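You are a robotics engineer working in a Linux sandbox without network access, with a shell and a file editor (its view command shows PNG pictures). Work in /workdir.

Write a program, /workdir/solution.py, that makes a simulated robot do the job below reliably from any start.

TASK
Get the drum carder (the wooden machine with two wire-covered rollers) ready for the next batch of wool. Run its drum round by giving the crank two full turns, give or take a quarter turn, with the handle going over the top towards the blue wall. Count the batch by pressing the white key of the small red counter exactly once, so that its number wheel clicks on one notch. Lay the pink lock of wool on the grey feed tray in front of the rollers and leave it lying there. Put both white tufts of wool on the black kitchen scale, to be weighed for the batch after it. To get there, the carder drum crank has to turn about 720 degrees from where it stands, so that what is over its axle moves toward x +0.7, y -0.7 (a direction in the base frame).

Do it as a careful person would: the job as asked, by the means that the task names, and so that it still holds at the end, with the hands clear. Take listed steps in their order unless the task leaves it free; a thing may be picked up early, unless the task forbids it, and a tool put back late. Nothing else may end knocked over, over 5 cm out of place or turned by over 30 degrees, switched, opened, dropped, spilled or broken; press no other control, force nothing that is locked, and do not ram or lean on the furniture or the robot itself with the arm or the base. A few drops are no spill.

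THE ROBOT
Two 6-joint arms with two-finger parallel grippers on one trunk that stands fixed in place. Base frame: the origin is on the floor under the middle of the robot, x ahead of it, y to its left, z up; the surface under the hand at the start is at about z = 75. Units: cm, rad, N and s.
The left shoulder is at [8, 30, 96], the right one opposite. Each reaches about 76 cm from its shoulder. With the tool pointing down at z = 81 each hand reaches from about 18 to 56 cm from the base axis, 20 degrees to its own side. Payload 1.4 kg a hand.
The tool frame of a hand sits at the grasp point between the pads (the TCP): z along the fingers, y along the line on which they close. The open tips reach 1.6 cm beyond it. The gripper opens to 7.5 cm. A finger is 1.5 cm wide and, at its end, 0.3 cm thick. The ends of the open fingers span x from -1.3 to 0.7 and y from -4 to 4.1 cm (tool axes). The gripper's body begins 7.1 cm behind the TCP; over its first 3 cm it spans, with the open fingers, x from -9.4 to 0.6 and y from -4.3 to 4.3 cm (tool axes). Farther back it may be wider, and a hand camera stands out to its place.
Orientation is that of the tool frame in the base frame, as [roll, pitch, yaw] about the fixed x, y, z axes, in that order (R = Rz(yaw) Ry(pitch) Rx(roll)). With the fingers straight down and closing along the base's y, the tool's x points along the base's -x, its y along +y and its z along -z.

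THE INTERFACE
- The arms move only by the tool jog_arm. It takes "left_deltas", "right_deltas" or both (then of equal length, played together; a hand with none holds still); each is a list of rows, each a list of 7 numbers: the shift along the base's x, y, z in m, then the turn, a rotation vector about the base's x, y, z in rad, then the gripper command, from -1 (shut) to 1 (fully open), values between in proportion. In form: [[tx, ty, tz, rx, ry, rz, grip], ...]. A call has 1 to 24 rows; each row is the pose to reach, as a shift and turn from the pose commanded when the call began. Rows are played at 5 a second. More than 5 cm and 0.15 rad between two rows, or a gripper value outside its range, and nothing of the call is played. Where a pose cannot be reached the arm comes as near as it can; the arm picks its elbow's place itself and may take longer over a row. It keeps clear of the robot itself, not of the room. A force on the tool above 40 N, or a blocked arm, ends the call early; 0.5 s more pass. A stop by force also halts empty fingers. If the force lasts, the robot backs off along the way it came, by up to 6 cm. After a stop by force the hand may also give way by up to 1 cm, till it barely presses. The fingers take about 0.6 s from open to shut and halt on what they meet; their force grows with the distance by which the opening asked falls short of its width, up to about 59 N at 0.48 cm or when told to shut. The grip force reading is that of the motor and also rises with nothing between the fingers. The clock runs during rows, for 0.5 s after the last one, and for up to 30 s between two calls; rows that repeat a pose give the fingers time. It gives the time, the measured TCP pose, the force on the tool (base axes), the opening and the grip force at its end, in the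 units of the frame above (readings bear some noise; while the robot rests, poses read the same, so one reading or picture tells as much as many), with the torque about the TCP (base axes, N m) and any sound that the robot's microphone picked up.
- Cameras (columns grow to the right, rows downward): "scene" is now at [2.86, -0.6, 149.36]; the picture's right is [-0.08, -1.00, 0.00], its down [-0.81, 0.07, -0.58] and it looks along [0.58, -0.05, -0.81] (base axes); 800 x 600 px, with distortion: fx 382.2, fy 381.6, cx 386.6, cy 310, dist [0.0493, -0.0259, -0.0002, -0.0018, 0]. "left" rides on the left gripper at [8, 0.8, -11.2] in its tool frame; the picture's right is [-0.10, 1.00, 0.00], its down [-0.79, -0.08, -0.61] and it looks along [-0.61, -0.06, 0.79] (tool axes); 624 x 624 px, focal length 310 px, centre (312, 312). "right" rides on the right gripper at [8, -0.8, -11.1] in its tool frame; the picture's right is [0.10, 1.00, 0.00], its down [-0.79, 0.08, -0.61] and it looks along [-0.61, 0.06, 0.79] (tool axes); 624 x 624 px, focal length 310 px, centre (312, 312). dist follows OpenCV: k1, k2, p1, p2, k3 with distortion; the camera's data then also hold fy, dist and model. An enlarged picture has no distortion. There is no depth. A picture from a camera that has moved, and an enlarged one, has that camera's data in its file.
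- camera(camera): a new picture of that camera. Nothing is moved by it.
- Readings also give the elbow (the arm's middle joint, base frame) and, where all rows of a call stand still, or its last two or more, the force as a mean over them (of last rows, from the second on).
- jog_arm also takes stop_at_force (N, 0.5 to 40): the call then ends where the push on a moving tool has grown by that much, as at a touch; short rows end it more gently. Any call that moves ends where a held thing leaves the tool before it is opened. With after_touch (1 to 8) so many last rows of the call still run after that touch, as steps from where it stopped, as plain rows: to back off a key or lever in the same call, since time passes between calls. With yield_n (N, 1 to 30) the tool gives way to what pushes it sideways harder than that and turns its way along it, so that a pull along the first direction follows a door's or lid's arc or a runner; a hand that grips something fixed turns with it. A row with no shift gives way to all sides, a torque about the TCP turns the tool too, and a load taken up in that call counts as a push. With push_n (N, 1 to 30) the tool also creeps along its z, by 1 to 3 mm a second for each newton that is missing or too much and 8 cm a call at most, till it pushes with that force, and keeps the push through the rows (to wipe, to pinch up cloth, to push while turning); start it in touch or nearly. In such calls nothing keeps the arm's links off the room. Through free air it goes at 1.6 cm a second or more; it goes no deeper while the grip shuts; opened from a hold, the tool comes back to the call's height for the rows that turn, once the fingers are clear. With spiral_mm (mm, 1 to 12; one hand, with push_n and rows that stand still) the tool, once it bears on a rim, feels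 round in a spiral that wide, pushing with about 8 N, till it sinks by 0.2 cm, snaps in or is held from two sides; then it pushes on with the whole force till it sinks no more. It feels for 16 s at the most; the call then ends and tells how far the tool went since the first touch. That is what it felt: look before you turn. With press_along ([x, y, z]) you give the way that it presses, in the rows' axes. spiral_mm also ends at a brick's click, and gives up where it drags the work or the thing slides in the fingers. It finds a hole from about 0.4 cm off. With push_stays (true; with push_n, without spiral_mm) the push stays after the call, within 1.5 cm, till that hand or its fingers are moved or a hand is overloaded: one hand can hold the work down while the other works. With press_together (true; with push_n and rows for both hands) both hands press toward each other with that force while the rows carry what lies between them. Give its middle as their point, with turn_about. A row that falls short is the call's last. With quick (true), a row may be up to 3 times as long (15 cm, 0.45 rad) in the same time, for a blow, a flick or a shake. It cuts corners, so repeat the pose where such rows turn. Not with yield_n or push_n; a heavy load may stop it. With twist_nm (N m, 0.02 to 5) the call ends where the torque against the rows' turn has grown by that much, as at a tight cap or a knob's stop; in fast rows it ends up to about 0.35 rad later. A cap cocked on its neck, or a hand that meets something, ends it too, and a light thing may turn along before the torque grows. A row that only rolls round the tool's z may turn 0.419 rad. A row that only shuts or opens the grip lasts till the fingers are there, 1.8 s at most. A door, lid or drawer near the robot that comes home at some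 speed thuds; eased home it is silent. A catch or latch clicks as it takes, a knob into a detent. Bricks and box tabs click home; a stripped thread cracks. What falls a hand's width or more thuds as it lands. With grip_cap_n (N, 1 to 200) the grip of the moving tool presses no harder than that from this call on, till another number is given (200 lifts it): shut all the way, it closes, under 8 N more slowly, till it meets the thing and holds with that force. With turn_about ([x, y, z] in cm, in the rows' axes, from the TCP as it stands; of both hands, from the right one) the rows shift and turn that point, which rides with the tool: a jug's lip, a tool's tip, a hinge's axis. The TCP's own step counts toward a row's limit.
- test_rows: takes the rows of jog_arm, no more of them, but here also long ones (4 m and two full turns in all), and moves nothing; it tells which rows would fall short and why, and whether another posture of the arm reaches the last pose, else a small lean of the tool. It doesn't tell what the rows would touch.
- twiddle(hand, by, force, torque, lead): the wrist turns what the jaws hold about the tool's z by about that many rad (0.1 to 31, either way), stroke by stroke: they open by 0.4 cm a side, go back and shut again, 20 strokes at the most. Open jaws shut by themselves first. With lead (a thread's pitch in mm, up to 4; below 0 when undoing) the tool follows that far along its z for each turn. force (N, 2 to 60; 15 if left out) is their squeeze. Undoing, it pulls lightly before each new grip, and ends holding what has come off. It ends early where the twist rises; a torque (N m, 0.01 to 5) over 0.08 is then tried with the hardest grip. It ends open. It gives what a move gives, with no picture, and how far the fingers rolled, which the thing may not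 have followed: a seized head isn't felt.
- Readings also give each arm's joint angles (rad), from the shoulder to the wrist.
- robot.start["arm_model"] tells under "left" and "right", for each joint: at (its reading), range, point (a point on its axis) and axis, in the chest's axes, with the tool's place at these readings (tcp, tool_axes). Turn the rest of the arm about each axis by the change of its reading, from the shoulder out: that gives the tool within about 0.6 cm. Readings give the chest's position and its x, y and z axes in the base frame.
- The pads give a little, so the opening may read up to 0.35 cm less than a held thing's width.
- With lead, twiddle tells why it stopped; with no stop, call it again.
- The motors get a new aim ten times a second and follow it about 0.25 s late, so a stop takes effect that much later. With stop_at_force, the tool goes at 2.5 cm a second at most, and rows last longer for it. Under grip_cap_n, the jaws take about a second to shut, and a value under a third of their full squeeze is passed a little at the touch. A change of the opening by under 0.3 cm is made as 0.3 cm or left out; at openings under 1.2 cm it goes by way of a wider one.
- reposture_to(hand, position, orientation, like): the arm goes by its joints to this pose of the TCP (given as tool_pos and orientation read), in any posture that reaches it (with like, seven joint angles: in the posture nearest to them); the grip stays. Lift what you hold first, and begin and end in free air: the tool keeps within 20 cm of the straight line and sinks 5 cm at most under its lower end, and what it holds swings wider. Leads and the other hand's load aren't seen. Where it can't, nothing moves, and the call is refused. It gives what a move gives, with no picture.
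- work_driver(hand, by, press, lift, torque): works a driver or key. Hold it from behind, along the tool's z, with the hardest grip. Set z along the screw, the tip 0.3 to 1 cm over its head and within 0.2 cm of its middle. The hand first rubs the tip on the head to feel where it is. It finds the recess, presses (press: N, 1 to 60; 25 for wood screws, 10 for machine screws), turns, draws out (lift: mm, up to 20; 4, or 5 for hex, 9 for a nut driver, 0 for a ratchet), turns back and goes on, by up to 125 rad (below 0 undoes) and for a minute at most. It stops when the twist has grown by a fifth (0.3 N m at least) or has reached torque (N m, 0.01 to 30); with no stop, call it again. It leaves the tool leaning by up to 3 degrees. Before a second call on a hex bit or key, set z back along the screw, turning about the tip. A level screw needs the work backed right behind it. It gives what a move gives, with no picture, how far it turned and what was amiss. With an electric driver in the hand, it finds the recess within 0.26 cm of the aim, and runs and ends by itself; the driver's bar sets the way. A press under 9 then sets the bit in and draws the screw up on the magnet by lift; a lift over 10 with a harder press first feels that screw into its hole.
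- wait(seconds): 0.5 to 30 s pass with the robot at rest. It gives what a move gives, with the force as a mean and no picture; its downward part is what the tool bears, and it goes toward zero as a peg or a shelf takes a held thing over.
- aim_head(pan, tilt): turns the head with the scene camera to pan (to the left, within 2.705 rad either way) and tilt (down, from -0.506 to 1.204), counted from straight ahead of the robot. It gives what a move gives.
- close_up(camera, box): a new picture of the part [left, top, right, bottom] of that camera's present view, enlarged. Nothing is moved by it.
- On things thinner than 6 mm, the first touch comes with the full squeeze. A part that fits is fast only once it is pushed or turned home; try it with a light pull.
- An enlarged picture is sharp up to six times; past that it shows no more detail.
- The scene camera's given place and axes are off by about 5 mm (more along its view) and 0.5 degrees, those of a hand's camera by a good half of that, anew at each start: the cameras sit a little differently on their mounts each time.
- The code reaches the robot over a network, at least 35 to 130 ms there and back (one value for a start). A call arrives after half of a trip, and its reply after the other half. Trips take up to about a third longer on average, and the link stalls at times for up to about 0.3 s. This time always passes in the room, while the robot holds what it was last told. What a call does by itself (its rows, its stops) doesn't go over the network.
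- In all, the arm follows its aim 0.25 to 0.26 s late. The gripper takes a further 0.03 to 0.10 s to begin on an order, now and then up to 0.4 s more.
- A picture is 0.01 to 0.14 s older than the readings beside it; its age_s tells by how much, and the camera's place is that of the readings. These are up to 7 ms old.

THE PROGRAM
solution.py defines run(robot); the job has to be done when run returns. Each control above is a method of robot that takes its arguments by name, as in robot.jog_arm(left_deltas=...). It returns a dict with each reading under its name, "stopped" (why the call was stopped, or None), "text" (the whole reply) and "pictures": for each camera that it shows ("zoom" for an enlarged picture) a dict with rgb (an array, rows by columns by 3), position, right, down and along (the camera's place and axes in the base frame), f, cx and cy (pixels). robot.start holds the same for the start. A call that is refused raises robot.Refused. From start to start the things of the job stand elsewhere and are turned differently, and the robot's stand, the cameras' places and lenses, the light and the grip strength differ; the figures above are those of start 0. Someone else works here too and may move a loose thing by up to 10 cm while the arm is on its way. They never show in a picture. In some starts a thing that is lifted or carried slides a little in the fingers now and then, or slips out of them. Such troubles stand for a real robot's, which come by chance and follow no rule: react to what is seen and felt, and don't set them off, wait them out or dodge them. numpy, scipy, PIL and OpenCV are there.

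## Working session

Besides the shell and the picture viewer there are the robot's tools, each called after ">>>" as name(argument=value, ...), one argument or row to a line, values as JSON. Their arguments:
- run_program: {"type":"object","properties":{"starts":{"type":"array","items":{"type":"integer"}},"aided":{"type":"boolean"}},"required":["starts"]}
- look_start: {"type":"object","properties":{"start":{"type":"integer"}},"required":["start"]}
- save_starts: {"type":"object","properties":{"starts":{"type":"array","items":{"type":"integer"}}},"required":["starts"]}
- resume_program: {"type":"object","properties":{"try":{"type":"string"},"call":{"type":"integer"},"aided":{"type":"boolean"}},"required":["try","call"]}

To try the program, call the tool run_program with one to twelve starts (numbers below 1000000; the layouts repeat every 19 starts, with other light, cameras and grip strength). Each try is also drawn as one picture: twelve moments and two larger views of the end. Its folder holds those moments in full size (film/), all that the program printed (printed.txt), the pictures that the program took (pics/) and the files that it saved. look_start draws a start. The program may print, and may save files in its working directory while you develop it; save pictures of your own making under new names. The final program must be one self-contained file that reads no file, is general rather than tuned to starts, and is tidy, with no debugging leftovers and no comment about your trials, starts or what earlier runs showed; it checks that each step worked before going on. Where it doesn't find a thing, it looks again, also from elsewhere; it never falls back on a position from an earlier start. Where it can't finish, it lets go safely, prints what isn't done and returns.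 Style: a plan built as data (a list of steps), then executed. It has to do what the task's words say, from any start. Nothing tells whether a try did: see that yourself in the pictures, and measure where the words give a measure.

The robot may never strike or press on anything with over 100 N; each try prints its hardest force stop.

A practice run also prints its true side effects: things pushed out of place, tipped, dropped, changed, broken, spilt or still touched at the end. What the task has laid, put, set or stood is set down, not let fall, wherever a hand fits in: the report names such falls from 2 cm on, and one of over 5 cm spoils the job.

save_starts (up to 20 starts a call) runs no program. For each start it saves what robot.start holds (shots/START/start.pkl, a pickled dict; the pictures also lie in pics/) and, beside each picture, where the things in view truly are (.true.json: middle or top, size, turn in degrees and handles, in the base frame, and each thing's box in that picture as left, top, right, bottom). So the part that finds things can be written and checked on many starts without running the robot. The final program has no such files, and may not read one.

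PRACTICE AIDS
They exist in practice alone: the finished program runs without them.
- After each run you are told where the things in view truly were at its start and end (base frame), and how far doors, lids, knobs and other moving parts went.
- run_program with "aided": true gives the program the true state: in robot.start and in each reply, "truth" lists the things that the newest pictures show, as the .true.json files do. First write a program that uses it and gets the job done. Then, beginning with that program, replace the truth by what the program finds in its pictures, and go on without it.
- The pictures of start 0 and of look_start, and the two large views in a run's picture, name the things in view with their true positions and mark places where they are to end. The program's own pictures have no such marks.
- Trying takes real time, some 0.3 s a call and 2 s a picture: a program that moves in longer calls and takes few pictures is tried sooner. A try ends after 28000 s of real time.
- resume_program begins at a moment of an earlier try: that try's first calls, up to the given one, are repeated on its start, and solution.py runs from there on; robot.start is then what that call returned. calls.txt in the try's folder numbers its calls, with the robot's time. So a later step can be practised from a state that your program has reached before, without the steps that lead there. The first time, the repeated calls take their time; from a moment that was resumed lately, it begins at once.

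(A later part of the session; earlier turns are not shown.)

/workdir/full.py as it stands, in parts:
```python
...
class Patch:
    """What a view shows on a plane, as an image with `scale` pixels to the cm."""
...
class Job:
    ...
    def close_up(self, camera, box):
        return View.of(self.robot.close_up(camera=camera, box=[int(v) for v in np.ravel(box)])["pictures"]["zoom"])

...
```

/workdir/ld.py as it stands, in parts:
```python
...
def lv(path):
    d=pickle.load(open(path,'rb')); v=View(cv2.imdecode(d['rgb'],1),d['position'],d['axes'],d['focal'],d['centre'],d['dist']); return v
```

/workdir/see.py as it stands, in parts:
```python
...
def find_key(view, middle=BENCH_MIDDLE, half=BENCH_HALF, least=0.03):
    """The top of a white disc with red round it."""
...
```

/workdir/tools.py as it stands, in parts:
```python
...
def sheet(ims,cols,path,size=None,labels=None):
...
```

```bash
cd /workdir && sed -n 280,345p act.py; cat ld.py tools.py; ls runs | tail -20; ls runs/023_start24 runs/023_start26
```

```text
    def survey(self, head=HEAD_POSES[0]):
        """Move the arm out of sight and take a sharp picture of the whole bench with the head."""
        self.travel(*PARK)
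        self.robot.aim_head(pan=head[0], tilt=head[1])
        wide = View.of(self.robot.camera(camera="scene")["pictures"]["scene"])
        corners = [[20, 25, TABLE], [20, -55, TABLE], [85, -52, TABLE], [70, 28, TABLE], [90, -20, 97]]
        self.view = self.enlarge("scene", wide, corners, 2)
        self.map, self.fresh = TableMap(self.view), True
        keep("survey", self.view)  #DBG

    def enlarge(self, camera, view, points, parts):
        """The part of a view that holds these points, put together from `parts` by `parts` close-ups."""
        size, pixels = np.array(view.rgb.shape[1::-1]), view.project(points)
        low = np.clip(pixels.min(0), 0, size - 60)
        step = (np.clip(pixels.max(0), low + 60, size) - low) / parts
        boxes = [np.clip([low + step * cell - 4, low + step * cell + step + 4], 0, size)
                 for cell in product(range(parts), repeat=2)]
        return stitch([View.of(self.robot.close_up(camera=camera, box=box.astype(int).ravel().tolist())
                               ["pictures"]["zoom"]) for box in boxes])

    def hand_close_up(self, view, middle, radius, parts=1):
        circle = [middle + radius * heading(angle) for angle in np.radians(range(0, 360, 45))]
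        near = self.arm.corrected(self.enlarge("right", view, circle, parts))
        keep("near", near)  #DBG
        return near

    def hand_view(self):
        """A picture from the hand, and whether the table's pattern in it could correct the arm's readings."""
        self.arm.settle()
        view = self.arm.corrected(View.of(self.robot.camera(camera="right")["pictures"]["right"]))
        located = self.map.locate(view)
        keep("hand", located or view)  #DBG
        if located is None:
            say("NOREG")  #DBG
            return view, False
        self.arm.calibrate(view, located)
        return located, True

    def views(self):
        """The bench from the head, then from the hand high above it, then from the head turned."""
        if not self.fresh:
            self.survey()
        yield self.view
        for y in (5.0, -15.0, -35.0):
            position = np.array([38.0, y, TABLE + 20])
            self.travel(position, pointing_down(self.arm.bearing(position), np.radians(15)), 7.5)
            yield self.hand_close_up(self.hand_view()[0], at_height(position, TABLE), 20, 2)
        for head in HEAD_POSES[1:]:
            self.survey(head)
            yield self.view

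    def find(self, name, finder):
        for view in self.views():
            found = finder(view)
            if found is not None:
                return found
            say("not seen", name)  #DBG
        raise Trouble(f"{name} is not to be seen")

    def travel(self, position, axes, opening=None, height=CLEAR_HEIGHT):
        """Rise clear of the things on the bench, cross over and come down."""
        here, facing = self.arm.pose()
        if np.linalg.norm(position - here) > 3:
            self.fresh = False
        if here[2] < height - 2:
import pickle, cv2, numpy as np, glob
from geo import *
np.set_printoptions(precision=2,suppress=True,linewidth=200)
def lv(path):
    d=pickle.load(open(path,'rb')); v=View(cv2.imdecode(d['rgb'],1),d['position'],d['axes'],d['focal'],d['centre'],d['dist']); return v
import pickle, json, numpy as np
from PIL import Image, ImageDraw
def load(s):
    return pickle.load(open(f'/workdir/shots/{s}/start.pkl','rb'))
def truth(s):
    out=[]
    for c in ['scene','right','left']:
        for t in json.load(open(f'/workdir/shots/{s}/pics/000_{c}.true.json'))['things']:
            key=(t['name'],tuple(t.get('centre',t.get('top'))))
            if key not in [(o['name'],tuple(o.get('centre',o.get('top')))) for o in out]: out.append(t)
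    return out
def sheet(ims,cols,path,size=None,labels=None):
    ims=[Image.fromarray(i) if isinstance(i,np.ndarray) else i for i in ims]
    if size: ims=[i.resize(size,Image.LANCZOS) for i in ims]
    w=max(i.size[0] for i in ims);h=max(i.size[1] for i in ims)
    rows=(len(ims)+cols-1)//cols
    S=Image.new('RGB',(w*cols,h*rows))
    for k,i in enumerate(ims):
        i=i.convert('RGB')
        if labels: ImageDraw.Draw(i).text((3,3),str(labels[k]),fill=(255,255,0))
        S.paste(i,((k%cols)*w,(k//cols)*h))
    S.save(path)
def pic(path):
    c=json.load(open(path+'.json')); c['rgb']=np.array(Image.open(path+'.png').convert('RGB')); return c
016_start9
017_start4
018_start4
019_start4
020_start4
021_start12
021_start20
021_start21
021_start22
021_start4
021_start7
022_start4
023_start20
023_start22
023_start24
023_start25
023_start26
023_start27
023_start28
023_start31
runs/023_start24:
calls.txt
film
film.png
pics
printed.txt
solution.py
trace.txt
v01_survey.pkl
v02_hand.pkl
v03_hand.pkl
v04_hand.pkl
v05_survey.pkl
v06_hand.pkl
v07_near.pkl
v08_hand.pkl
v09_near.pkl
v10_survey.pkl
v11_hand.pkl
v12_near.pkl
v13_hand.pkl
v14_near.pkl
v15_hand.pkl
v16_near.pkl
v17_survey.pkl
v18_survey.pkl
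v19_hand.pkl
v20_near.pkl
v21_hand.pkl
v22_near.pkl
v23_hand.pkl
v24_near.pkl
v25_survey.pkl
v26_hand.pkl
v27_near.pkl
v28_hand.pkl
v29_near.pkl
v30_hand.pkl
v31_survey.pkl
v32_hand.pkl
v33_near.pkl
v34_hand.pkl
v35_near.pkl
v36_hand.pkl
v37_near.pkl
v38_survey.pkl
v39_hand.pkl
v40_near.pkl
v41_hand.pkl
v42_near.pkl
v43_hand.pkl
v44_survey.pkl
v45_hand.pkl
v46_near.pkl
v47_hand.pkl
v48_near.pkl
v49_hand.pkl
v50_survey.pkl

runs/023_start26:
calls.txt
film
film.png
pics
printed.txt
solution.py
trace.txt
v01_survey.pkl
v02_hand.pkl
v03_hand.pkl
v04_hand.pkl
v05_survey.pkl
v06_hand.pkl
v07_near.pkl
v08_hand.pkl
v09_near.pkl
v10_survey.pkl
v11_hand.pkl
v12_near.pkl
v13_hand.pkl
v14_near.pkl
v15_survey.pkl
v16_hand.pkl
v17_near.pkl
v18_hand.pkl
v19_near.pkl
v20_hand.pkl
v21_survey.pkl
v22_hand.pkl
v23_near.pkl
v24_hand.pkl
v25_near.pkl
v26_hand.pkl
v27_near.pkl
v28_survey.pkl
v29_survey.pkl
v30_hand.pkl
v31_near.pkl
v32_hand.pkl
v33_near.pkl
v34_hand.pkl
v35_near.pkl
v36_survey.pkl
v37_survey.pkl
v38_hand.pkl
v39_near.pkl
v40_hand.pkl
v41_near.pkl
v42_hand.pkl
v43_near.pkl
v44_survey.pkl
v45_survey.pkl
v46_hand.pkl
v47_near.pkl
v48_hand.pkl
v49_near.pkl
v50_survey.pkl
v51_hand.pkl
v52_near.pkl
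v53_hand.pkl
v54_near.pkl
v55_survey.pkl
v56_hand.pkl
v57_near.pkl
v58_hand.pkl
v59_near.pkl
v60_survey.pkl
v61_hand.pkl
v62_near.pkl
v63_hand.pkl
v64_near.pkl
v65_survey.pkl
v66_hand.pkl
v67_near.pkl
v68_hand.pkl
v69_near.pkl
v70_survey.pkl
v71_hand.pkl
v72_near.pkl
v73_hand.pkl
v74_near.pkl
v75_survey.pkl
v76_hand.pkl
v77_near.pkl
v78_hand.pkl
v79_near.pkl
v80_survey.pkl
v81_hand.pkl
v82_near.pkl
v83_hand.pkl
v84_near.pkl
```

```bash
cd /workdir && grep -v '^[-0-9]*>' runs/023_start24/trace.txt | cut -c1-260 | head -150
```

```text
carder [ 79.5 -20.7  -0.8] 0.77
calib [ 0.7 -0.7 -1.2] [-2.  2. -2.  2. -2. -0.]
handlescore 0.38
handle 1.0 [ 0.  -0.   0.1]
calib [0.2 0.4 0.1] [-1.  2. -2.  3. -2. -0.]
handlescore 0.41
handle 2.0 [ 0.  -0.   0.1]
creep [0.  0.  0.2] 112.0
creep [ 0.  -0.  -0.2] 100.0
creep [ 0.  -0.  -0.1] 86.0
creep [ 0.1  0.1 -0.1] 105.0
creep [-0.   0.1  0.3] 89.0
creep [ 0.2 -0.  -0.1] 87.0
creep [-0.  -0.1 -0. ] 108.0
calib [-0.1 -0.4 -0.2] [-2.  2. -2.  2. -2. -0.]
handlescore 0.38
handle -5.0 [-0.   0.   0.1]
keyscore 0.140
calib [-0.3 -0.4  0.4] [-1.  1. -1.  2. -1. -1.]
keyscore 0.062
creep [-0.1  0.1 -0.1] 115.0
calib [-0.1  0.1  0. ] [-1.  1. -1.  2. -1. -1.]
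keyscore 0.113
creep [-0.   0.  -0.1] 117.0
press -0.4 [0.  0.  0.5] 
press -0.1 [0.  0.  0.1] 
press 0.2 [ 0.   0.  -0.1] 
press 0.5 [-0.   0.  -0.3] click
press 0.8 [ 0.1  0.  -0.5] 
keyscore 0.141
tufts [39.1 -9.4 76. ] 78 p-0.08 s0.40 [40.6  6.6 76. ] 48 p-0.09 s0.35
not seen the pink lock
calib [ 0.1 -0.2  0. ] [-1.  1. -2.  3. -1. -1.]
tufts [40.6  6.6 76. ] 48 p0.00 s0.59
not seen the pink lock
calib [-0.2  0.2 -0.2] [-1.  1. -1.  2. -1. -0.]
tufts [39.1 -9.2 76. ] 72 p0.00 s0.50 [40.6  6.8 76. ] 48 p0.00 s0.26
not seen the pink lock
calib [0.3 0.4 0.1] [-0.  1. -2.  2. -1.  0.]
tufts
not seen the pink lock
tufts [39.1 -9.4 76. ] 78 p-0.08 s0.48 [40.6  6.6 76. ] 48 p-0.09 s0.41
not seen the pink lock
tufts [39.1 -9.4 76. ] 78 p-0.07 s0.49 [40.6  6.6 76. ] 54 p-0.08 s0.45
not seen the pink lock
TROUBLE lay the pink lock on the feed tray the pink lock is not to be seen [([35.1, 10.7, 76.0], 0), ([40.3, 6.4, 76.0], 0), ([39.0, -9.7, 76.1], 0)]
keyscore 0.132
tufts [39.1 -9.4 76. ] 78 p-0.07 s0.49 [40.6  6.6 76. ] 54 p-0.08 s0.45
not seen the pink lock
calib [ 0.6 -0.8  0.2] [-1.  1. -2.  3. -1. -1.]
tufts [40.6  6.6 76. ] 48 p0.00 s0.57 [35.1 11.3 76. ] 54 p0.24 s0.13
pose the wool [34.8 11.  77.1] [ 0.3  0.4 -0.9] crowd 0.0
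calib [-0.2 -0.3 -0.3] [-1.  1. -1.  2. -1. -1.]
near [ 5.1 -4.7  0. ] -5 s0.69 [ 0.1 -0.2  0. ] 0 s0.31 [4.1 0.3 0. ] -90 s0.05 [ 1.1 -3.9  0. ] 72 s0.04
pose the wool [34.9 10.8 77.1] [ 0.3  0.4 -0.9] crowd 0.0
creep [ 0.   0.  -0.1] 91.0
calib [-0.1  0.2  0. ] [-1.  1. -1.  2. -1. -1.]
near [ 5.1 -4.4  0. ] -11 s0.69 [6.3 5.3 0. ] 18 s0.04
TROUBLE lay the pink lock on the feed tray the wool is not where it was [([40.4, 13.8, 76.0], 0), ([40.3, 6.4, 76.0], 0), ([39.0, -9.7, 76.1], 0)]
keyscore 0.139
tufts [40.6 13.8 76. ] 54 p0.13 s0.56 [40.6  6.3 76. ] 54 p-0.08 s0.50 [39.1 -9.7 76. ] 78 p-0.08 s0.44
pose the wool [40.3 13.5 77.1] [ 0.3  0.4 -0.9] crowd 0.0
calib [ 0.2 -0.2  0. ] [-1.  1. -1.  3. -1. -1.]
near [0.1 0.1 0. ] 5 s0.58 [ 0.3 -6.9  0. ] -18 s0.40
pose the wool [40.5 13.6 77.1] [ 0.2  0.4 -0.9] crowd 0.0
creep [-0.1  0.1 -0. ] 69.0
calib [ 0.   0.1 -0.1] [-1.  1. -1.  3. -1. -1.]
near [ 0.8 -6.4  0. ] -23 s0.49 [0.1 0.6 0. ] 6 s0.19 [ 3.1 -1.9  0. ] 6 s0.05
creep [-0.1 -0.1  0.2] 71.0
shut 1.94 [-0.2 -0.1  0. ] [([40.4, 13.7, 76.0], 0), ([40.3, 6.4, 76.0], 0), ([39.0, -9.7, 76.1], 0)]
pose the place for the wool [63.4 -5.8 80.3] [ 0.6  0.4 -0.7] crowd 0.0
calib [0.1 0.6 0.1] [-1.  2. -3.  4. -1. -0.]
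creep [ 0.1 -0.  -0. ] 62.0
creep [0.3 0.2 0.3] 65.0
down 1.94 [-8.9, -2.2, 1.9] [([64.3, -5.3, 79.9], 14), ([40.3, 6.4, 76.0], 0), ([39.0, -9.7, 76.1], 0)]
STOP out of reach [64.1 -5.5 81. ] [1.5, 0.4, 0.1]
keyscore 0.139
tufts [64.4 -4.3 79. ] 48 p0.09 s0.14 [39.1 -9.7 76. ] 78 p-0.08 s0.43 [40.6  6.6 76. ] 48 p-0.09 s0.32
not seen the pink lock
calib [ 0.2 -0.6  0.1] [-1.  1. -1.  3. -1. -1.]
tufts [40.6  6.6 76. ] 48 p0.00 s0.54
not seen the pink lock
calib [-0.1  0.3 -0.1] [-1.  1. -1.  2. -1. -0.]
tufts [39.1 -9.2 76. ] 78 p0.00 s0.51 [40.6  6.6 76. ] 48 p0.00 s0.25
not seen the pink lock
calib [0.3 0.4 0. ] [-0.  1. -2.  2. -1.  0.]
tufts
not seen the pink lock
tufts [64.4 -4.6 79. ] 48 p0.12 s0.17 [39.1 -9.7 76. ] 78 p-0.08 s0.47 [40.6  6.6 76. ] 36 p-0.09 s0.38
keyscore 0.099
tufts [64.4 -4.6 79. ] 48 p0.12 s0.17 [39.1 -9.7 76. ] 78 p-0.08 s0.47 [40.6  6.6 76. ] 36 p-0.09 s0.38
pose the wool [39.1 -9.7 77. ] [ 0.   0.1 -1. ] crowd 0.0
calib [ 0.3 -1.1  0.2] [-2.  1. -1.  2. -1. -1.]
near [0.1 0.6 0. ] -5 s0.42
pose the wool [39.1 -9.1 77. ] [ 0.   0.1 -1. ] crowd 0.0
creep [0.  0.2 0.1] 93.0
calib [-0.  0. -0.] [-2.  1. -1.  2. -1. -1.]
near [0.3 0.1 0. ] 0 s0.33
creep [ 0.1  0.  -0.1] 95.0
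shut 2.12 [-0.1 -0.1 -0.3] [([64.0, -4.6, 79.0], 0), ([40.3, 6.4, 76.0], 0), ([38.8, -9.9, 76.1], 0)]
pose the place for the wool [ 47.4 -36.8  78.6] [ 0.1  0.1 -1. ] crowd 0.0
calib [0.5 0.6 0.1] [-1.  1. -2.  3. -1. -0.]
creep [-0.1 -0.1 -0.1] 85.0
creep [ 0.5 -0.   0.1] 87.0
down 2.15 [4.4, -0.8, 4.6] [([64.0, -4.6, 79.0], 0), ([40.3, 6.4, 76.0], 0), ([47.3, -37.3, 78.3], 6)]
keyscore 0.161
tufts [64.4 -4.6 79. ] 48 p0.13 s0.16 [ 45.5 -36.9  77.8] 36 p-0.08 s0.40 [40.6  6.6 76. ] 36 p-0.09 s0.19
keyscore 0.161
tufts [64.4 -4.6 79. ] 48 p0.13 s0.16 [ 45.5 -36.9  77.8] 36 p-0.08 s0.40 [40.6  6.6 76. ] 36 p-0.09 s0.19
pose the wool [40.4  6.5 77.1] [ 0.2  0.2 -1. ] crowd 0.0
calib [ 0.  -0.4 -0.1] [-1.  1. -2.  3. -1. -1.]
near [-0.2 -0.2  0. ] 12 s0.75
pose the wool [40.3  6.3 77.1] [ 0.2  0.2 -1. ] crowd 0.0
creep [ 0.1 -0.1  0.1] 66.0
calib [-0.1  0.1 -0. ] [-1.  1. -2.  3. -1. -1.]
near [0.1 0.1 0. ] 0 s0.53
creep [ 0.   0.1 -0.3] 69.0
shut 1.88 [-0.2 -0.2 -0.3] [([64.0, -4.6, 79.0], 0), ([40.3, 6.3, 76.0], 0), ([45.4, -36.7, 77.9], 0)]
pose the place for the wool [ 42.  -31.5  78.7] [ 0.2  0.2 -1. ] crowd 0.0
calib [ 0.1  0.2 -0.1] [-1.  1. -1.  2. -1. -0.]
creep [ 0.2  0.  -0.1] 113.0
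creep [ 0.   0.1 -0.2] 114.0
down 1.91 [-6.5, -1.1, 2.1] [([64.0, -4.6, 79.0], 0), ([42.4, -31.1, 77.8], 0), ([45.4, -36.7, 77.9], 0)]
keyscore 0.162
tufts [64.4 -4.6 79. ] 48 p0.13 s0.17 [ 42.2 -30.9  77.8] 42 p-0.09 s0.48 [ 45.5 -36.9  77.8] 36 p-0.08 s0.47
keyscore 0.162
tufts [64.4 -4.6 79. ] 48 p0.13 s0.17 [ 42.2 -30.9  77.8] 42 p-0.09 s0.48 [ 45.5 -36.9  77.8] 36 p-0.08 s0.47
keyscore 0.162
tufts [64.4 -4.6 79. ] 48 p0.13 s0.17 [ 42.2 -30.9  77.8] 42 p-0.09 s0.48 [ 45.5 -36.9  77.8] 36 p-0.08 s0.47
```

```bash
cd /workdir && cat > f1.py <<'EOF'
import see
see.say=lambda *a:None
from see import *
from ld import lv
import glob,sys
from tools import sheet
ims=[];lab=[]
for f in sorted(glob.glob('runs/023_start24/v*_survey.pkl')):
    v=lv(f); k=find_key(v); print(f,k)
    ims.append(Patch(v,np.array([36,-5,76.]),(28,16),8,(0,-1,0),(-1,0,0)).rgb); lab.append(f[-14:])
sheet(ims,3,'o.png',labels=lab)
EOF
python f1.py; cat runs/023_start24/printed.txt
```

```text
runs/023_start24/v01_survey.pkl [ 29.75 -15.62  81.1 ]
runs/023_start24/v05_survey.pkl [ 29.75 -15.62  81.1 ]
runs/023_start24/v10_survey.pkl [ 29.75 -15.62  81.1 ]
runs/023_start24/v17_survey.pkl [ 29.75 -15.75  81.1 ]
runs/023_start24/v18_survey.pkl [ 29.75 -15.62  81.1 ]
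runs/023_start24/v25_survey.pkl [ 29.75 -15.62  81.1 ]
runs/023_start24/v31_survey.pkl [ 29.75 -15.62  81.1 ]
runs/023_start24/v38_survey.pkl [ 29.75 -15.75  81.1 ]
runs/023_start24/v44_survey.pkl [ 31.62 -21.88  81.1 ]
runs/023_start24/v50_survey.pkl [ 31.5  -22.38  81.1 ]
lay the pink lock on the feed tray: the pink lock is not to be seen
lay the pink lock on the feed tray: the wool is not where it was
All steps are done.
```

View /workdir/o.png

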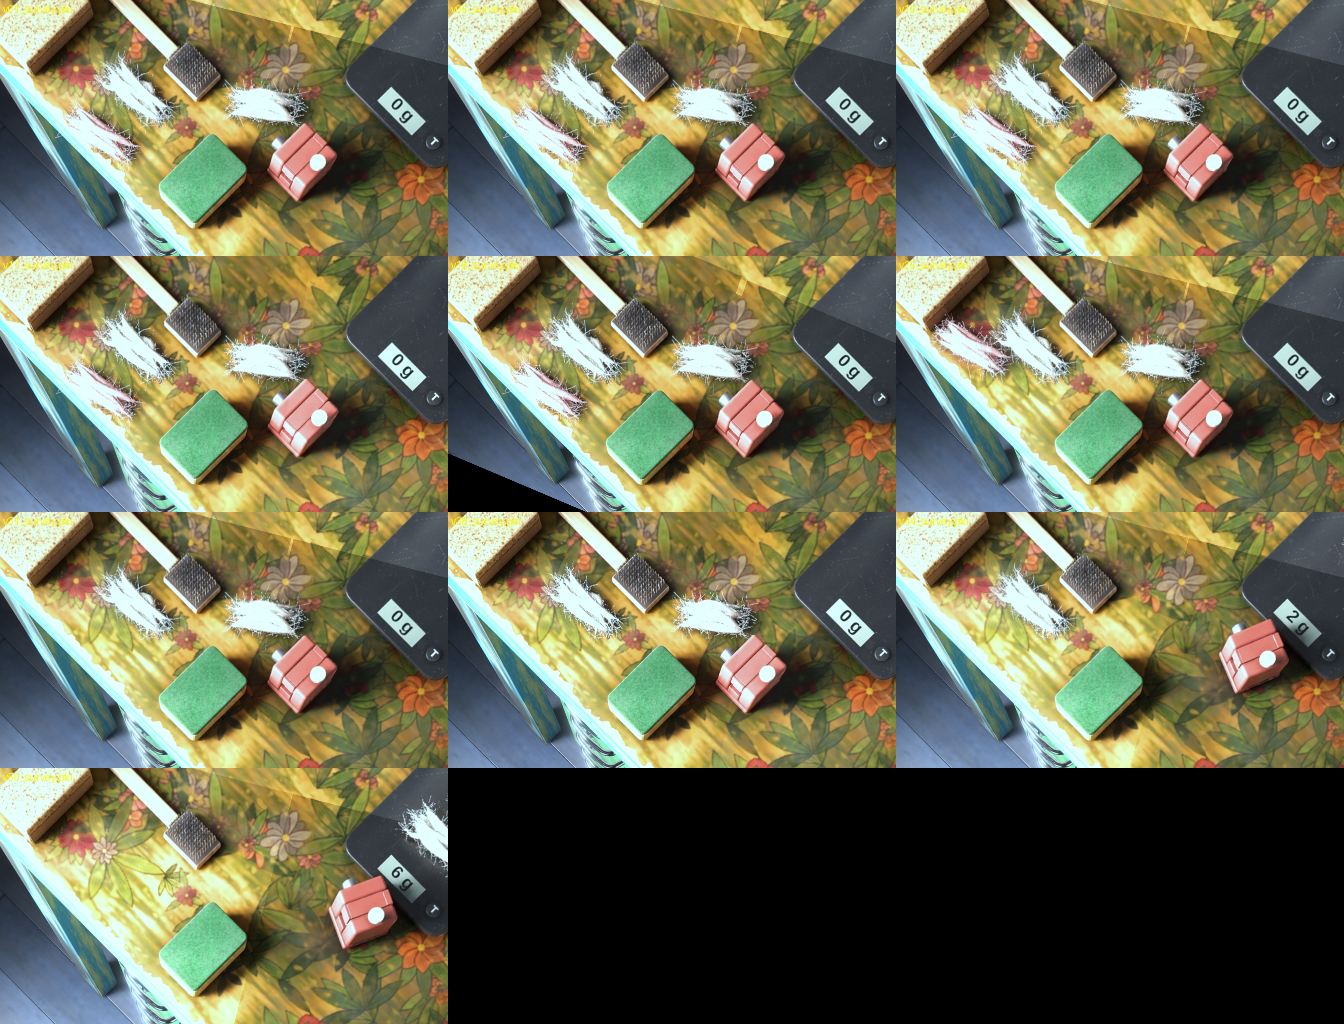

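```bash
cd /workdir && cat > f2.py <<'EOF'
from ld import lv
import glob,sys
from tools import sheet
fs=sys.argv[2:]
ims=[lv(glob.glob(f'runs/{sys.argv[1]}/v{int(f):02d}_*.pkl')[0]).rgb for f in fs]
sheet(ims,3,'o.png',size=(500,500),labels=fs)
EOF
python f2.py 023_start24 39 41 43 45 47 49; ls runs/023_start24/film; grep -n "" runs/023_start24/calls.txt | tail -130 | cut -c1-160 | head -70
```

```text
00_0s.png
01_23s.png
02_57s.png
03_78s.png
04_102s.png
05_142s.png
06_174s.png
07_233s.png
08_276s.png
09_320s.png
10_422s.png
11_456s.png
230:230 252.8 s wait
231:231 253.0 s camera
232:232 253.9 s close_up
233:233 255.6 s jog_arm
234:234 259.5 s jog_arm
235:235 259.6 s camera
236:236 260.8 s jog_arm
237:237 262.3 s jog_arm
238:238 264.8 s jog_arm
239:239 266.1 s wait
240:240 266.2 s camera
241:241 268.5 s jog_arm
242:242 269.7 s jog_arm
243:243 270.6 s jog_arm
244:244 271.4 s jog_arm
245:245 271.5 s camera
246:246 273.0 s jog_arm
247:247 274.2 s jog_arm
248:248 275.9 s jog_arm
249:249 281.3 s jog_arm
250:250 282.4 s aim_head
251:251 282.6 s camera
252:252 282.7 s close_up
253:253 282.8 s close_up
254:254 282.9 s close_up
255:255 283.1 s close_up
256:256 292.4 s jog_arm
257:257 293.7 s wait
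258:258 293.8 s camera
259:259 295.0 s close_up
260:260 295.2 s close_up
261:261 295.3 s close_up
262:262 295.5 s close_up
263:263 300.1 s jog_arm
264:264 301.4 s wait
265:265 301.6 s camera
266:266 303.5 s close_up
267:267 303.6 s close_up
268:268 303.8 s close_up
269:269 303.9 s close_up
270:270 309.3 s jog_arm
271:271 310.6 s wait
272:272 310.8 s camera
273:273 312.8 s close_up
274:274 312.9 s close_up
275:275 313.1 s close_up
276:276 313.2 s close_up
277:277 318.6 s jog_arm
278:278 319.8 s aim_head
279:279 319.9 s camera
280:280 320.1 s close_up
281:281 320.2 s close_up
282:282 320.4 s close_up
283:283 320.5 s close_up
284:284 337.2 s jog_arm
285:285 338.3 s jog_arm
286:286 339.3 s jog_arm
287:287 340.6 s wait
288:288 340.7 s camera
289:289 342.3 s close_up
290:290 343.8 s jog_arm
291:291 344.8 s jog_arm
292:292 345.6 s jog_arm
293:293 346.5 s jog_arm
294:294 347.8 s wait
295:295 347.9 s camera
296:296 348.9 s close_up
297:297 350.8 s jog_arm
298:298 351.6 s jog_arm
299:299 355.8 s jog_arm
```

View /workdir/o.png

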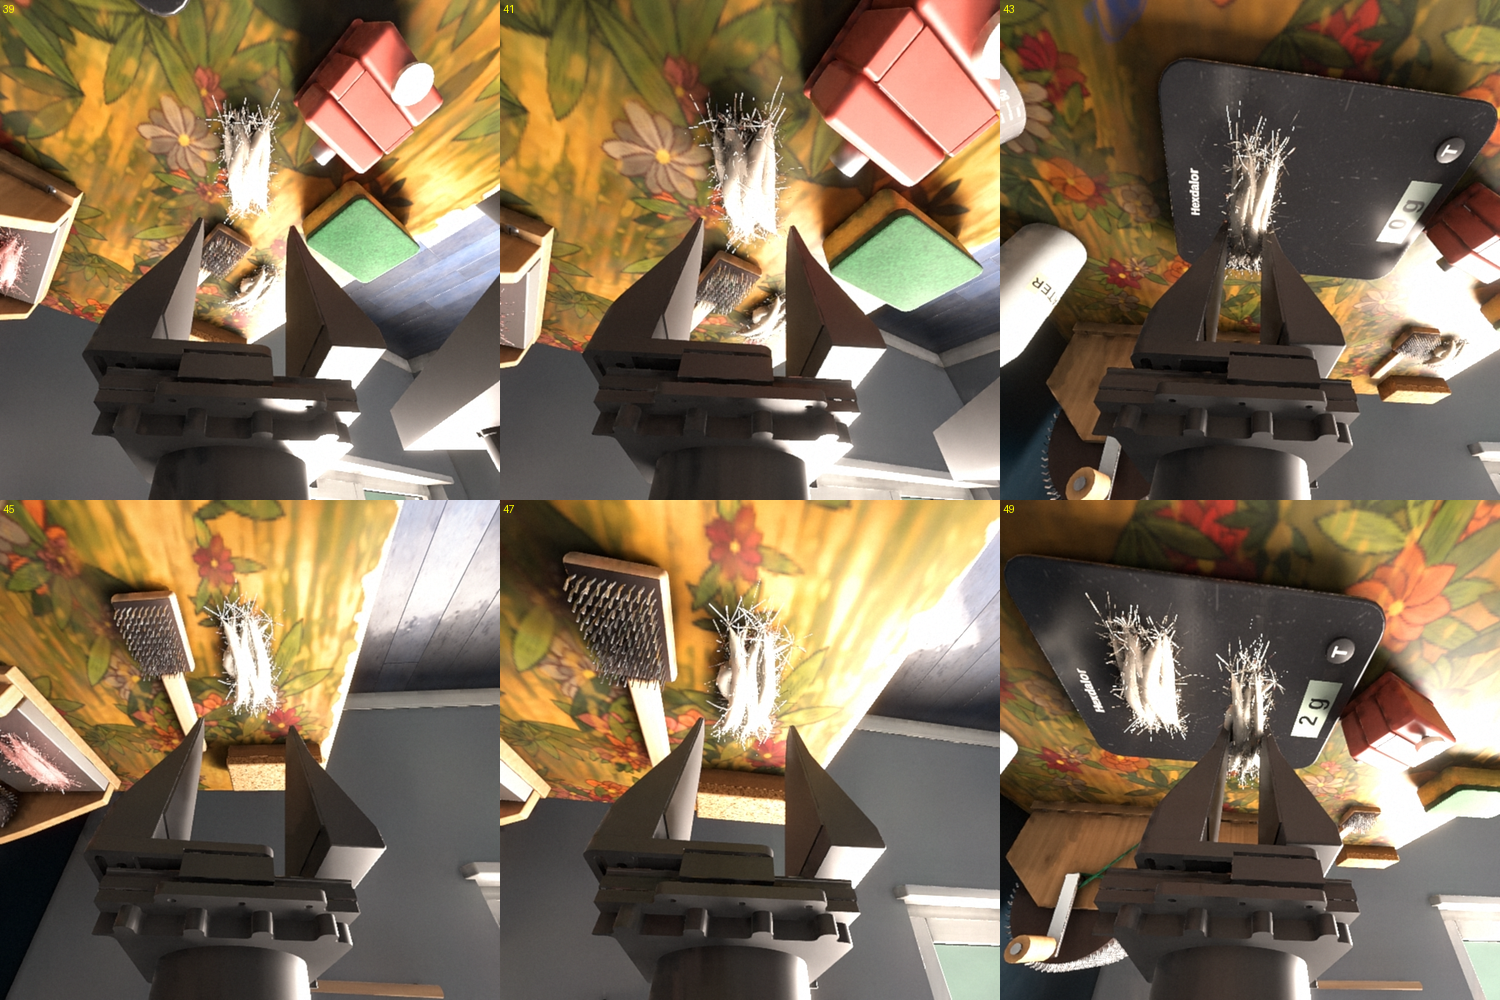

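```bash
cd /workdir && sed -n 283,318p runs/023_start24/calls.txt | tr '\n' ';'; ls runs/023_start24/pics | tail -60 | tr '\n' ' '; cat > solution.py <<'EOF'
import numpy as np
from PIL import Image
def run(robot):
    s=robot.start
    print({k:v for k,v in s.items() if k.startswith('right') or k=='time'})
    r=robot.camera(camera='scene')
    print([(t['name'],t.get('centre',t.get('top'))) for t in r.get('truth',[]) if 'count' in t['name']])
    r=robot.close_up(camera='scene',box=[300,300,600,525])
EOF
```

```text
283 320.5 s close_up;284 337.2 s jog_arm;285 338.3 s jog_arm;286 339.3 s jog_arm;287 340.6 s wait;288 340.7 s camera;289 342.3 s close_up;290 343.8 s jog_arm;291 344.8 s jog_arm;292 345.6 s jog_arm;293 346.5 s jog_arm;294 347.8 s wait;295 347.9 s camera;296 348.9 s close_up;297 350.8 s jog_arm;298 351.6 s jog_arm;299 355.8 s jog_arm;300 355.9 s camera;301 357.2 s jog_arm;302 358.8 s jog_arm;303 359.6 s jog_arm;304 362.3 s jog_arm;305 363.6 s wait;306 363.7 s camera;307 366.7 s jog_arm;308 367.9 s jog_arm;309 368.8 s jog_arm;310 369.6 s jog_arm;311 369.8 s camera;312 371.6 s jog_arm;313 372.9 s jog_arm;314 374.3 s jog_arm;315 378.1 s jog_arm;316 379.4 s aim_head;317 379.5 s camera;318 379.6 s close_up;309_zoom.json 309_zoom.png 313_scene.json 313_scene.png 314_zoom.json 314_zoom.png 315_zoom.json 315_zoom.png 316_zoom.json 316_zoom.png 317_zoom.json 317_zoom.png 323_right.json 323_right.png 324_zoom.json 324_zoom.png 330_right.json 330_right.png 331_zoom.json 331_zoom.png 336_right.json 336_right.png 342_right.json 342_right.png 347_right.json 347_right.png 354_scene.json 354_scene.png 355_zoom.json 355_zoom.png 356_zoom.json 356_zoom.png 357_zoom.json 357_zoom.png 358_zoom.json 358_zoom.png 362_right.json 362_right.png 363_zoom.json 363_zoom.png 369_right.json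 369_right.png 370_zoom.json 370_zoom.png 375_right.json 375_right.png 382_right.json 382_right.png 387_right.json 387_right.png 393_scene.json 393_scene.png 394_zoom.json 394_zoom.png 395_zoom.json 395_zoom.png 396_zoom.json 396_zoom.png 397_zoom.json 397_zoom.png 
```

>>> resume_program(
  try="023_start24",
  call=299,
  aided=true,
)

```text
start 24: the program ran to its end; ended at 356 s after 2 calls; force stops 0; side effects: wool wisp is still touched; picture: runs/024_start24/film.png
truly, at the start (base frame, cm): carder drum crank middle [79.5, -20.2, 85.8], turned to 0.0 degrees (shut 0.0, open 360.0); counter key middle [29.8, -15.4, 80.7], slid to -0.0 (shut 0.0, open 0.5); lock of wool middle [35.1, 10.7, 76.0], turned -123.0 degrees; feed tray of the carder top [63.8, -4.4, 78.0], turned -135.0 degrees; lock of wool middle [40.3, 6.4, 76.0], turned -135.0 degrees; kitchen scale pan top [45.1, -33.8, 76.8], turned -135.0 degrees; wisp of wool middle [39.0, -9.7, 76.1], turned 84.0 degrees; kitchen scale tare button middle [33.9, -30.3, 76.9], slid to -0.0 (shut 0.0, open 0.2); number wheel middle [31.1, -13.6, 77.7], turned to -0.0 degrees (shut 0.0, open 360.0); row counter middle [31.1, -14.1, 77.5], turned -135.0 degrees; index card middle [23.7, -42.1, 75.0], turned -135.0 degrees; kitchen scale middle [43.8, -32.5, 75.9], turned -135.0 degrees; sanding block middle [48.8, 17.7, 76.5], turned -45.0 degrees; ink pad middle [34.6, -51.6, 75.8], turned -135.0 degrees; cone of yarn middle [21.6, -56.2, 80.9], turned -135.0 degrees; sponge middle [29.0, -2.1, 76.6]
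truly, at the end (base frame, cm): carder drum crank middle [79.5, -20.2, 85.8], turned to 713.4 degrees (shut 0.0, open 360.0); counter key middle [29.8, -15.4, 80.7], slid to -0.0 (shut 0.0, open 0.5); lock of wool middle [64.0, -4.6, 79.0], turned -139.0 degrees; feed tray of the carder top [63.8, -4.4, 78.0], turned -135.0 degrees; lock of wool middle [40.3, 6.4, 76.0], turned -135.0 degrees; wisp of wool middle [38.8, -9.9, 76.1], turned 73.0 degrees; number wheel middle [31.1, -13.6, 77.7], turned to 35.7 degrees (shut 0.0, open 360.0); row counter middle [31.1, -14.2, 77.5], turned -135.0 degrees; wire drum brush middle [47.0, 3.2, 76.1], turned -135.0 degrees; sponge middle [29.0, -2.1, 76.6]; kitchen scale tare button middle [33.9, -30.3, 76.9], slid to -0.0 (shut 0.0, open 0.2); top notions cabinet drawer middle [43.7, -2.7, 53.7], slid to 0.0 (shut 0.0, open 31.5); kitchen scale middle [43.8, -32.5, 75.9], turned -135.0 degrees; sanding block middle [48.8, 17.7, 76.5], turned -45.0 degrees; carder feed roller middle [70.8, -12.5, 81.6], turned to 142.7 degrees (shut 0.0, open 360.0); second notions cabinet drawer middle [43.7, -2.7, 44.1], slid to 0.0 (shut 0.0, open 31.5)
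truly, parts that move: carder drum crank turns from 0 (shut) to 360 (open) degrees: 0 at the start, 0 to 713.4 on the way, 713.4 at the end; counter key slides from 0 (shut) to 5 (open) mm: -0 at the start, -0 to 5 on the way, -0 at the end; kitchen scale tare button slides from 0 (shut) to 2 (open) mm: -0 at the start, -0 to -0 on the way, -0 at the end; number wheel turns from 0 (shut) to 360 (open) degrees: -0 at the start, -0 to 35.7 on the way, 35.7 at the end; winder crank turns from 0 (shut) to 360 (open) degrees: 0 at the start, 0 to 0 on the way, 0 at the end; mister trigger turns from 0 (shut) to 20 (open) degrees: -0 at the start, -0 to -0 on the way, -0 at the end; carder feed roller turns from 0 (shut) to 360 (open) degrees: 0 at the start, 0 to 142.7 on the way, 142.7 at the end; top notions cabinet drawer slides from 0 (shut) to 315 (open) mm: 0 at the start, 0 to 0 on the way, 0 at the end
{'time': 355.8, 'right_tool_pos': [39.1, -7.98, 76.87], 'right_orientation': [-3.112, 0.112, -1.868], 'right_contact_force': [0.2, 2.5, 1.5], 'right_mean force': [0.61, 0.76, 1.2], 'right_ft_torque': [-0.01, -0.03, -0.03], 'right_gripper_width': 2.12, 'right_finger_force': 9.8, 'right_joint angles': [0.635, 0.742, 0.0, 1.669, 0.625, 1.529, -0.635], 'right_elbow': [22.01, -18.2, 115.48], "right joints allow a turn about the tool's z of": [2.793, -1.396]}
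[('counter key', [29.8, -15.4, 80.7]), ('row counter', [31.1, -14.2, 77.5])]
```

>>> resume_program(
  try="023_start24",
  call=303,
  aided=true,
)

```text
start 24: the program ran to its end; ended at 360 s after 2 calls; force stops 0; side effects: wool wisp is still touched; picture: runs/025_start24/film.png
truly, at the start (base frame, cm): carder drum crank middle [79.5, -20.2, 85.8], turned to 0.0 degrees (shut 0.0, open 360.0); counter key middle [29.8, -15.4, 80.7], slid to -0.0 (shut 0.0, open 0.5); lock of wool middle [35.1, 10.7, 76.0], turned -123.0 degrees; feed tray of the carder top [63.8, -4.4, 78.0], turned -135.0 degrees; lock of wool middle [40.3, 6.4, 76.0], turned -135.0 degrees; kitchen scale pan top [45.1, -33.8, 76.8], turned -135.0 degrees; wisp of wool middle [39.0, -9.7, 76.1], turned 84.0 degrees; kitchen scale tare button middle [33.9, -30.3, 76.9], slid to -0.0 (shut 0.0, open 0.2); number wheel middle [31.1, -13.6, 77.7], turned to -0.0 degrees (shut 0.0, open 360.0); row counter middle [31.1, -14.1, 77.5], turned -135.0 degrees; index card middle [23.7, -42.1, 75.0], turned -135.0 degrees; kitchen scale middle [43.8, -32.5, 75.9], turned -135.0 degrees; sanding block middle [48.8, 17.7, 76.5], turned -45.0 degrees; ink pad middle [34.6, -51.6, 75.8], turned -135.0 degrees; cone of yarn middle [21.6, -56.2, 80.9], turned -135.0 degrees; sponge middle [29.0, -2.1, 76.6]
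truly, at the end (base frame, cm): carder drum crank middle [79.5, -20.2, 85.8], turned to 713.4 degrees (shut 0.0, open 360.0); counter key middle [29.5, -15.4, 80.7], slid to -0.0 (shut 0.0, open 0.5); lock of wool middle [64.0, -4.6, 79.0], turned -139.0 degrees; feed tray of the carder top [63.8, -4.4, 78.0], turned -135.0 degrees; lock of wool middle [40.3, 6.4, 76.0], turned -135.0 degrees; wisp of wool middle [35.8, -12.0, 81.6], turned 73.0 degrees; number wheel middle [30.8, -13.6, 77.7], turned to 36.0 degrees (shut 0.0, open 360.0); row counter middle [30.8, -14.2, 77.5], turned -136.0 degrees; sponge middle [29.0, -2.1, 76.6]; wire drum brush middle [47.0, 3.2, 76.1], turned -135.0 degrees; kitchen scale tare button middle [33.9, -30.3, 76.9], slid to -0.0 (shut 0.0, open 0.2); kitchen scale middle [43.8, -32.5, 75.9], turned -135.0 degrees; top notions cabinet drawer middle [43.7, -2.7, 53.7], slid to 0.0 (shut 0.0, open 31.5); sanding block middle [48.8, 17.7, 76.5], turned -45.0 degrees; index card middle [23.7, -42.1, 75.0], turned -135.0 degrees; carder feed roller middle [70.8, -12.5, 81.6], turned to 142.7 degrees (shut 0.0, open 360.0)
truly, parts that move: carder drum crank turns from 0 (shut) to 360 (open) degrees: 0 at the start, 0 to 713.4 on the way, 713.4 at the end; counter key slides from 0 (shut) to 5 (open) mm: -0 at the start, -0 to -0 on the way, -0 at the end; kitchen scale tare button slides from 0 (shut) to 2 (open) mm: -0 at the start, -0 to -0 on the way, -0 at the end; number wheel turns from 0 (shut) to 360 (open) degrees: -0 at the start, -0 to 36 on the way, 36 at the end; top notions cabinet drawer slides from 0 (shut) to 315 (open) mm: 0 at the start, 0 to 0 on the way, 0 at the end; carder feed roller turns from 0 (shut) to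 360 (open) degrees: 142.7 at the start, 142.7 to 142.7 on the way, 142.7 at the end; second notions cabinet drawer slides from 0 (shut) to 315 (open) mm: 0 at the start, 0 to 0 on the way, 0 at the end
{'time': 359.6, 'right_tool_pos': [36.18, -10.08, 82.35], 'right_orientation': [-3.136, 0.07, -1.871], 'right_contact_force': [6.3, 3.5, -2.2], 'right_ft_torque': [-0.03, 0.12, 0.02], 'right_gripper_width': 2.15, 'right_finger_force': 9.9, 'right_joint angles': [0.637, 0.555, 0.0, 1.744, 0.784, 1.534, -0.63], 'right_elbow': [18.8, -20.49, 118.41], "right joints allow a turn about the tool's z of": [2.793, -1.396]}
[('counter key', [29.5, -15.4, 80.7]), ('row counter', [30.8, -14.2, 77.5])]
```

```bash
cd /workdir && cat > solution.py <<'EOF'
import numpy as np
def run(robot):
    s=robot.start
    print(s['text'][:1500])
    for i in range(2):
        r=robot.jog_arm(right_deltas=[[0,0,0,0,0,0,0.05]]*3)
        print(r['text'][:700])
EOF
```

```text
(no output)
```

>>> resume_program(
  try="023_start24",
  call=244,
)

```text
start 24: the program ran to its end; ended at 274 s after 2 calls; force stops 0; side effects: none; picture: runs/026_start24/film.png
truly, at the start (base frame, cm): carder drum crank middle [79.5, -20.2, 85.8], turned to 0.0 degrees (shut 0.0, open 360.0); counter key middle [29.8, -15.4, 80.7], slid to -0.0 (shut 0.0, open 0.5); lock of wool middle [35.1, 10.7, 76.0], turned -123.0 degrees; feed tray of the carder top [63.8, -4.4, 78.0], turned -135.0 degrees; lock of wool middle [40.3, 6.4, 76.0], turned -135.0 degrees; kitchen scale pan top [45.1, -33.8, 76.8], turned -135.0 degrees; wisp of wool middle [39.0, -9.7, 76.1], turned 84.0 degrees; kitchen scale tare button middle [33.9, -30.3, 76.9], slid to -0.0 (shut 0.0, open 0.2);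 number wheel middle [31.1, -13.6, 77.7], turned to -0.0 degrees (shut 0.0, open 360.0); row counter middle [31.1, -14.1, 77.5], turned -135.0 degrees; index card middle [23.7, -42.1, 75.0], turned -135.0 degrees; kitchen scale middle [43.8, -32.5, 75.9], turned -135.0 degrees; sanding block middle [48.8, 17.7, 76.5], turned -45.0 degrees; ink pad middle [34.6, -51.6, 75.8], turned -135.0 degrees; cone of yarn middle [21.6, -56.2, 80.9], turned -135.0 degrees; sponge middle [29.0, -2.1, 76.6]
truly, at the end (base frame, cm): carder drum crank middle [79.5, -20.2, 85.8], turned to 713.4 degrees (shut 0.0, open 360.0); counter key middle [29.8, -15.4, 80.7], slid to -0.0 (shut 0.0, open 0.5); lock of wool middle [64.7, -5.1, 79.0], turned -134.0 degrees; feed tray of the carder top [63.8, -4.4, 78.0], turned -135.0 degrees; lock of wool middle [40.3, 6.4, 76.0], turned -135.0 degrees; wisp of wool middle [39.0, -9.7, 76.1], turned 84.0 degrees; carder feed roller middle [70.8, -12.5, 81.6], turned to 142.7 degrees (shut 0.0, open 360.0); wire drum brush middle [47.0, 3.2, 76.1], turned -135.0 degrees; sanding block middle [48.8, 17.7, 76.5], turned -45.0 degrees; number wheel middle [31.1, -13.6, 77.7], turned to 35.7 degrees (shut 0.0, open 360.0); kitchen scale middle [43.8, -32.5, 75.9], turned -135.0 degrees; top notions cabinet drawer middle [43.7, -2.7, 53.7], slid to 0.0 (shut 0.0, open 31.5); row counter middle [31.1, -14.2, 77.5], turned -135.0 degrees; sponge middle [29.0, -2.1, 76.6]; mister trigger middle [69.9, -40.4, 92.6], turned to -0.0 degrees (shut 0.0, open 20.0); water mister middle [67.8, -42.5, 86.0], turned -135.0 degrees
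truly, parts that move: carder drum crank turns from 0 (shut) to 360 (open) degrees: 0 at the start, 0 to 713.4 on the way, 713.4 at the end; counter key slides from 0 (shut) to 5 (open) mm: -0 at the start, -0 to 5 on the way, -0 at the end; kitchen scale tare button slides from 0 (shut) to 2 (open) mm: -0 at the start, -0 to -0 on the way, -0 at the end; number wheel turns from 0 (shut) to 360 (open) degrees: -0 at the start, -0 to 35.7 on the way, 35.7 at the end; winder crank turns from 0 (shut) to 360 (open) degrees: 0 at the start, 0 to 0 on the way, 0 at the end; mister trigger turns from 0 (shut) to 20 (open) degrees: -0 at the start, -0 to -0 on the way, -0 at the end; carder feed roller turns from 0 (shut) to 360 (open) degrees: 0 at the start, 0 to 142.7 on the way, 142.7 at the end; top notions cabinet drawer slides from 0 (shut) to 315 (open) mm: 0 at the start, 0 to 0 on the way, 0 at the end
time: 271.4
left_tool_pos: [30.46, 29.85, 103.31]
left_orientation: [-3.133, -0.005, 3.136]
left_contact_force: [-0.7, 0.3, 0.4]
left_ft_torque: [0.01, -0.02, 0.04]
left_gripper_width: 7.51
left_finger_force: 0.0
left_joint angles: [0.0, 0.084, 0.0, 1.527, 1.534, 1.562, -0.005]
left_elbow: [10.2, 30.0, 122.29]
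right_tool_pos: [63.79, -4.92, 81.77]
right_orientation: [-2.953, 0.82, -2.246]
right_contact_force: [-8.4, -4.0, 1.5]
right_ft_torque: [0.06, 0.04, 0.0]
right_gripper_width: 1.94
right_finger_force: 9.9
right_joint angles: [0.382, 1.023, 0.0, 1.136, 0.164, 1.381, -0.347]
right_elbow: [28.8, -20.79, 109.81]
right joints allow a turn about the tool's z of: [2.443, -1.745]
chest position: [0.01, -0.01, 96.0]
chest axes: [[1.0, 0.0, 0.0], [0.0, 1.0, 0.0], [0.0, 0.0, 1.0]]
head pan, tilt: [-0.248, 0.901]
time: 272.9
left_tool_pos: [30.46, 29.86, 103.31]
left_orientation: [-3.133, -0.005, 3.136]
left_contact_force: [0.0, -0.6, -0.2]
left_mean force: [0.09, -0.05, -0.25]
left_ft_torque: [-0.05, -0.02, 0.01]
left_gripper_width: 7.51
left_finger_force: 0.0
left_joint angles: [0.0, 0.084, 0.0, 1.527, 1.534, 1.562, -0.005]
left_elbow: [10.2, 30.0, 122.29]
right_tool_pos: [64.07, -4.86, 82.1]
right_orientation: [-2.943, 0.833, -2.239]
right_contact_force: [0.5, 0.3, 0.3]
right_mean force: [1.59, 0.61, -0.5]
right_ft_torque: [0.03, -0.12, -0.02]
right_gripper_width: 3.94
right_finger_force: 0.1
right_joint angles: [0.382, 1.021, 0.0, 1.134, 0.152, 1.381, -0.347]
right_elbow: [28.7, -20.89, 109.78]
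r
time: 274.1
left_tool_pos: [30.46, 29.86, 103.31]
left_orientation: [-3.133, -0.005, 3.136]
left_contact_force: [-0.5, -0.6, 0.3]
left_mean force: [0.36, -0.15, -0.02]
left_ft_torque: [-0.01, -0.01, -0.02]
left_gripper_width: 7.51
left_finger_force: 0.1
left_joint angles: [0.0, 0.084, 0.0, 1.527, 1.534, 1.562, -0.005]
left_elbow: [10.2, 30.0, 122.29]
right_tool_pos: [64.06, -4.86, 82.09]
right_orientation: [-2.943, 0.833, -2.239]
right_contact_force: [0.7, 1.0, -0.1]
right_mean force: [1.1, 0.69, 0.03]
right_ft_torque: [0.02, -0.05, 0.01]
right_gripper_width: 3.94
right_finger_force: 0.0
right_joint angles: [0.382, 1.021, 0.0, 1.134, 0.152, 1.381, -0.347]
right_elbow: [28.7, -20.89, 109.78]
```

```bash
cd /workdir && cat > solution.py <<'EOF'
import numpy as np
def run(robot):
    s=robot.start
    print([l for l in s['text'].splitlines() if not l.startswith(('left','chest','head'))], {k:v for k,v in s.items() if k in('stopped','note')}, list(s))
    r=robot.jog_arm(right_deltas=[[0,0,0,0,0,0,0.05]]*3)
    print([l for l in r['text'].splitlines() if not l.startswith(('left','chest','head'))])
EOF
```

```text
(no output)
```

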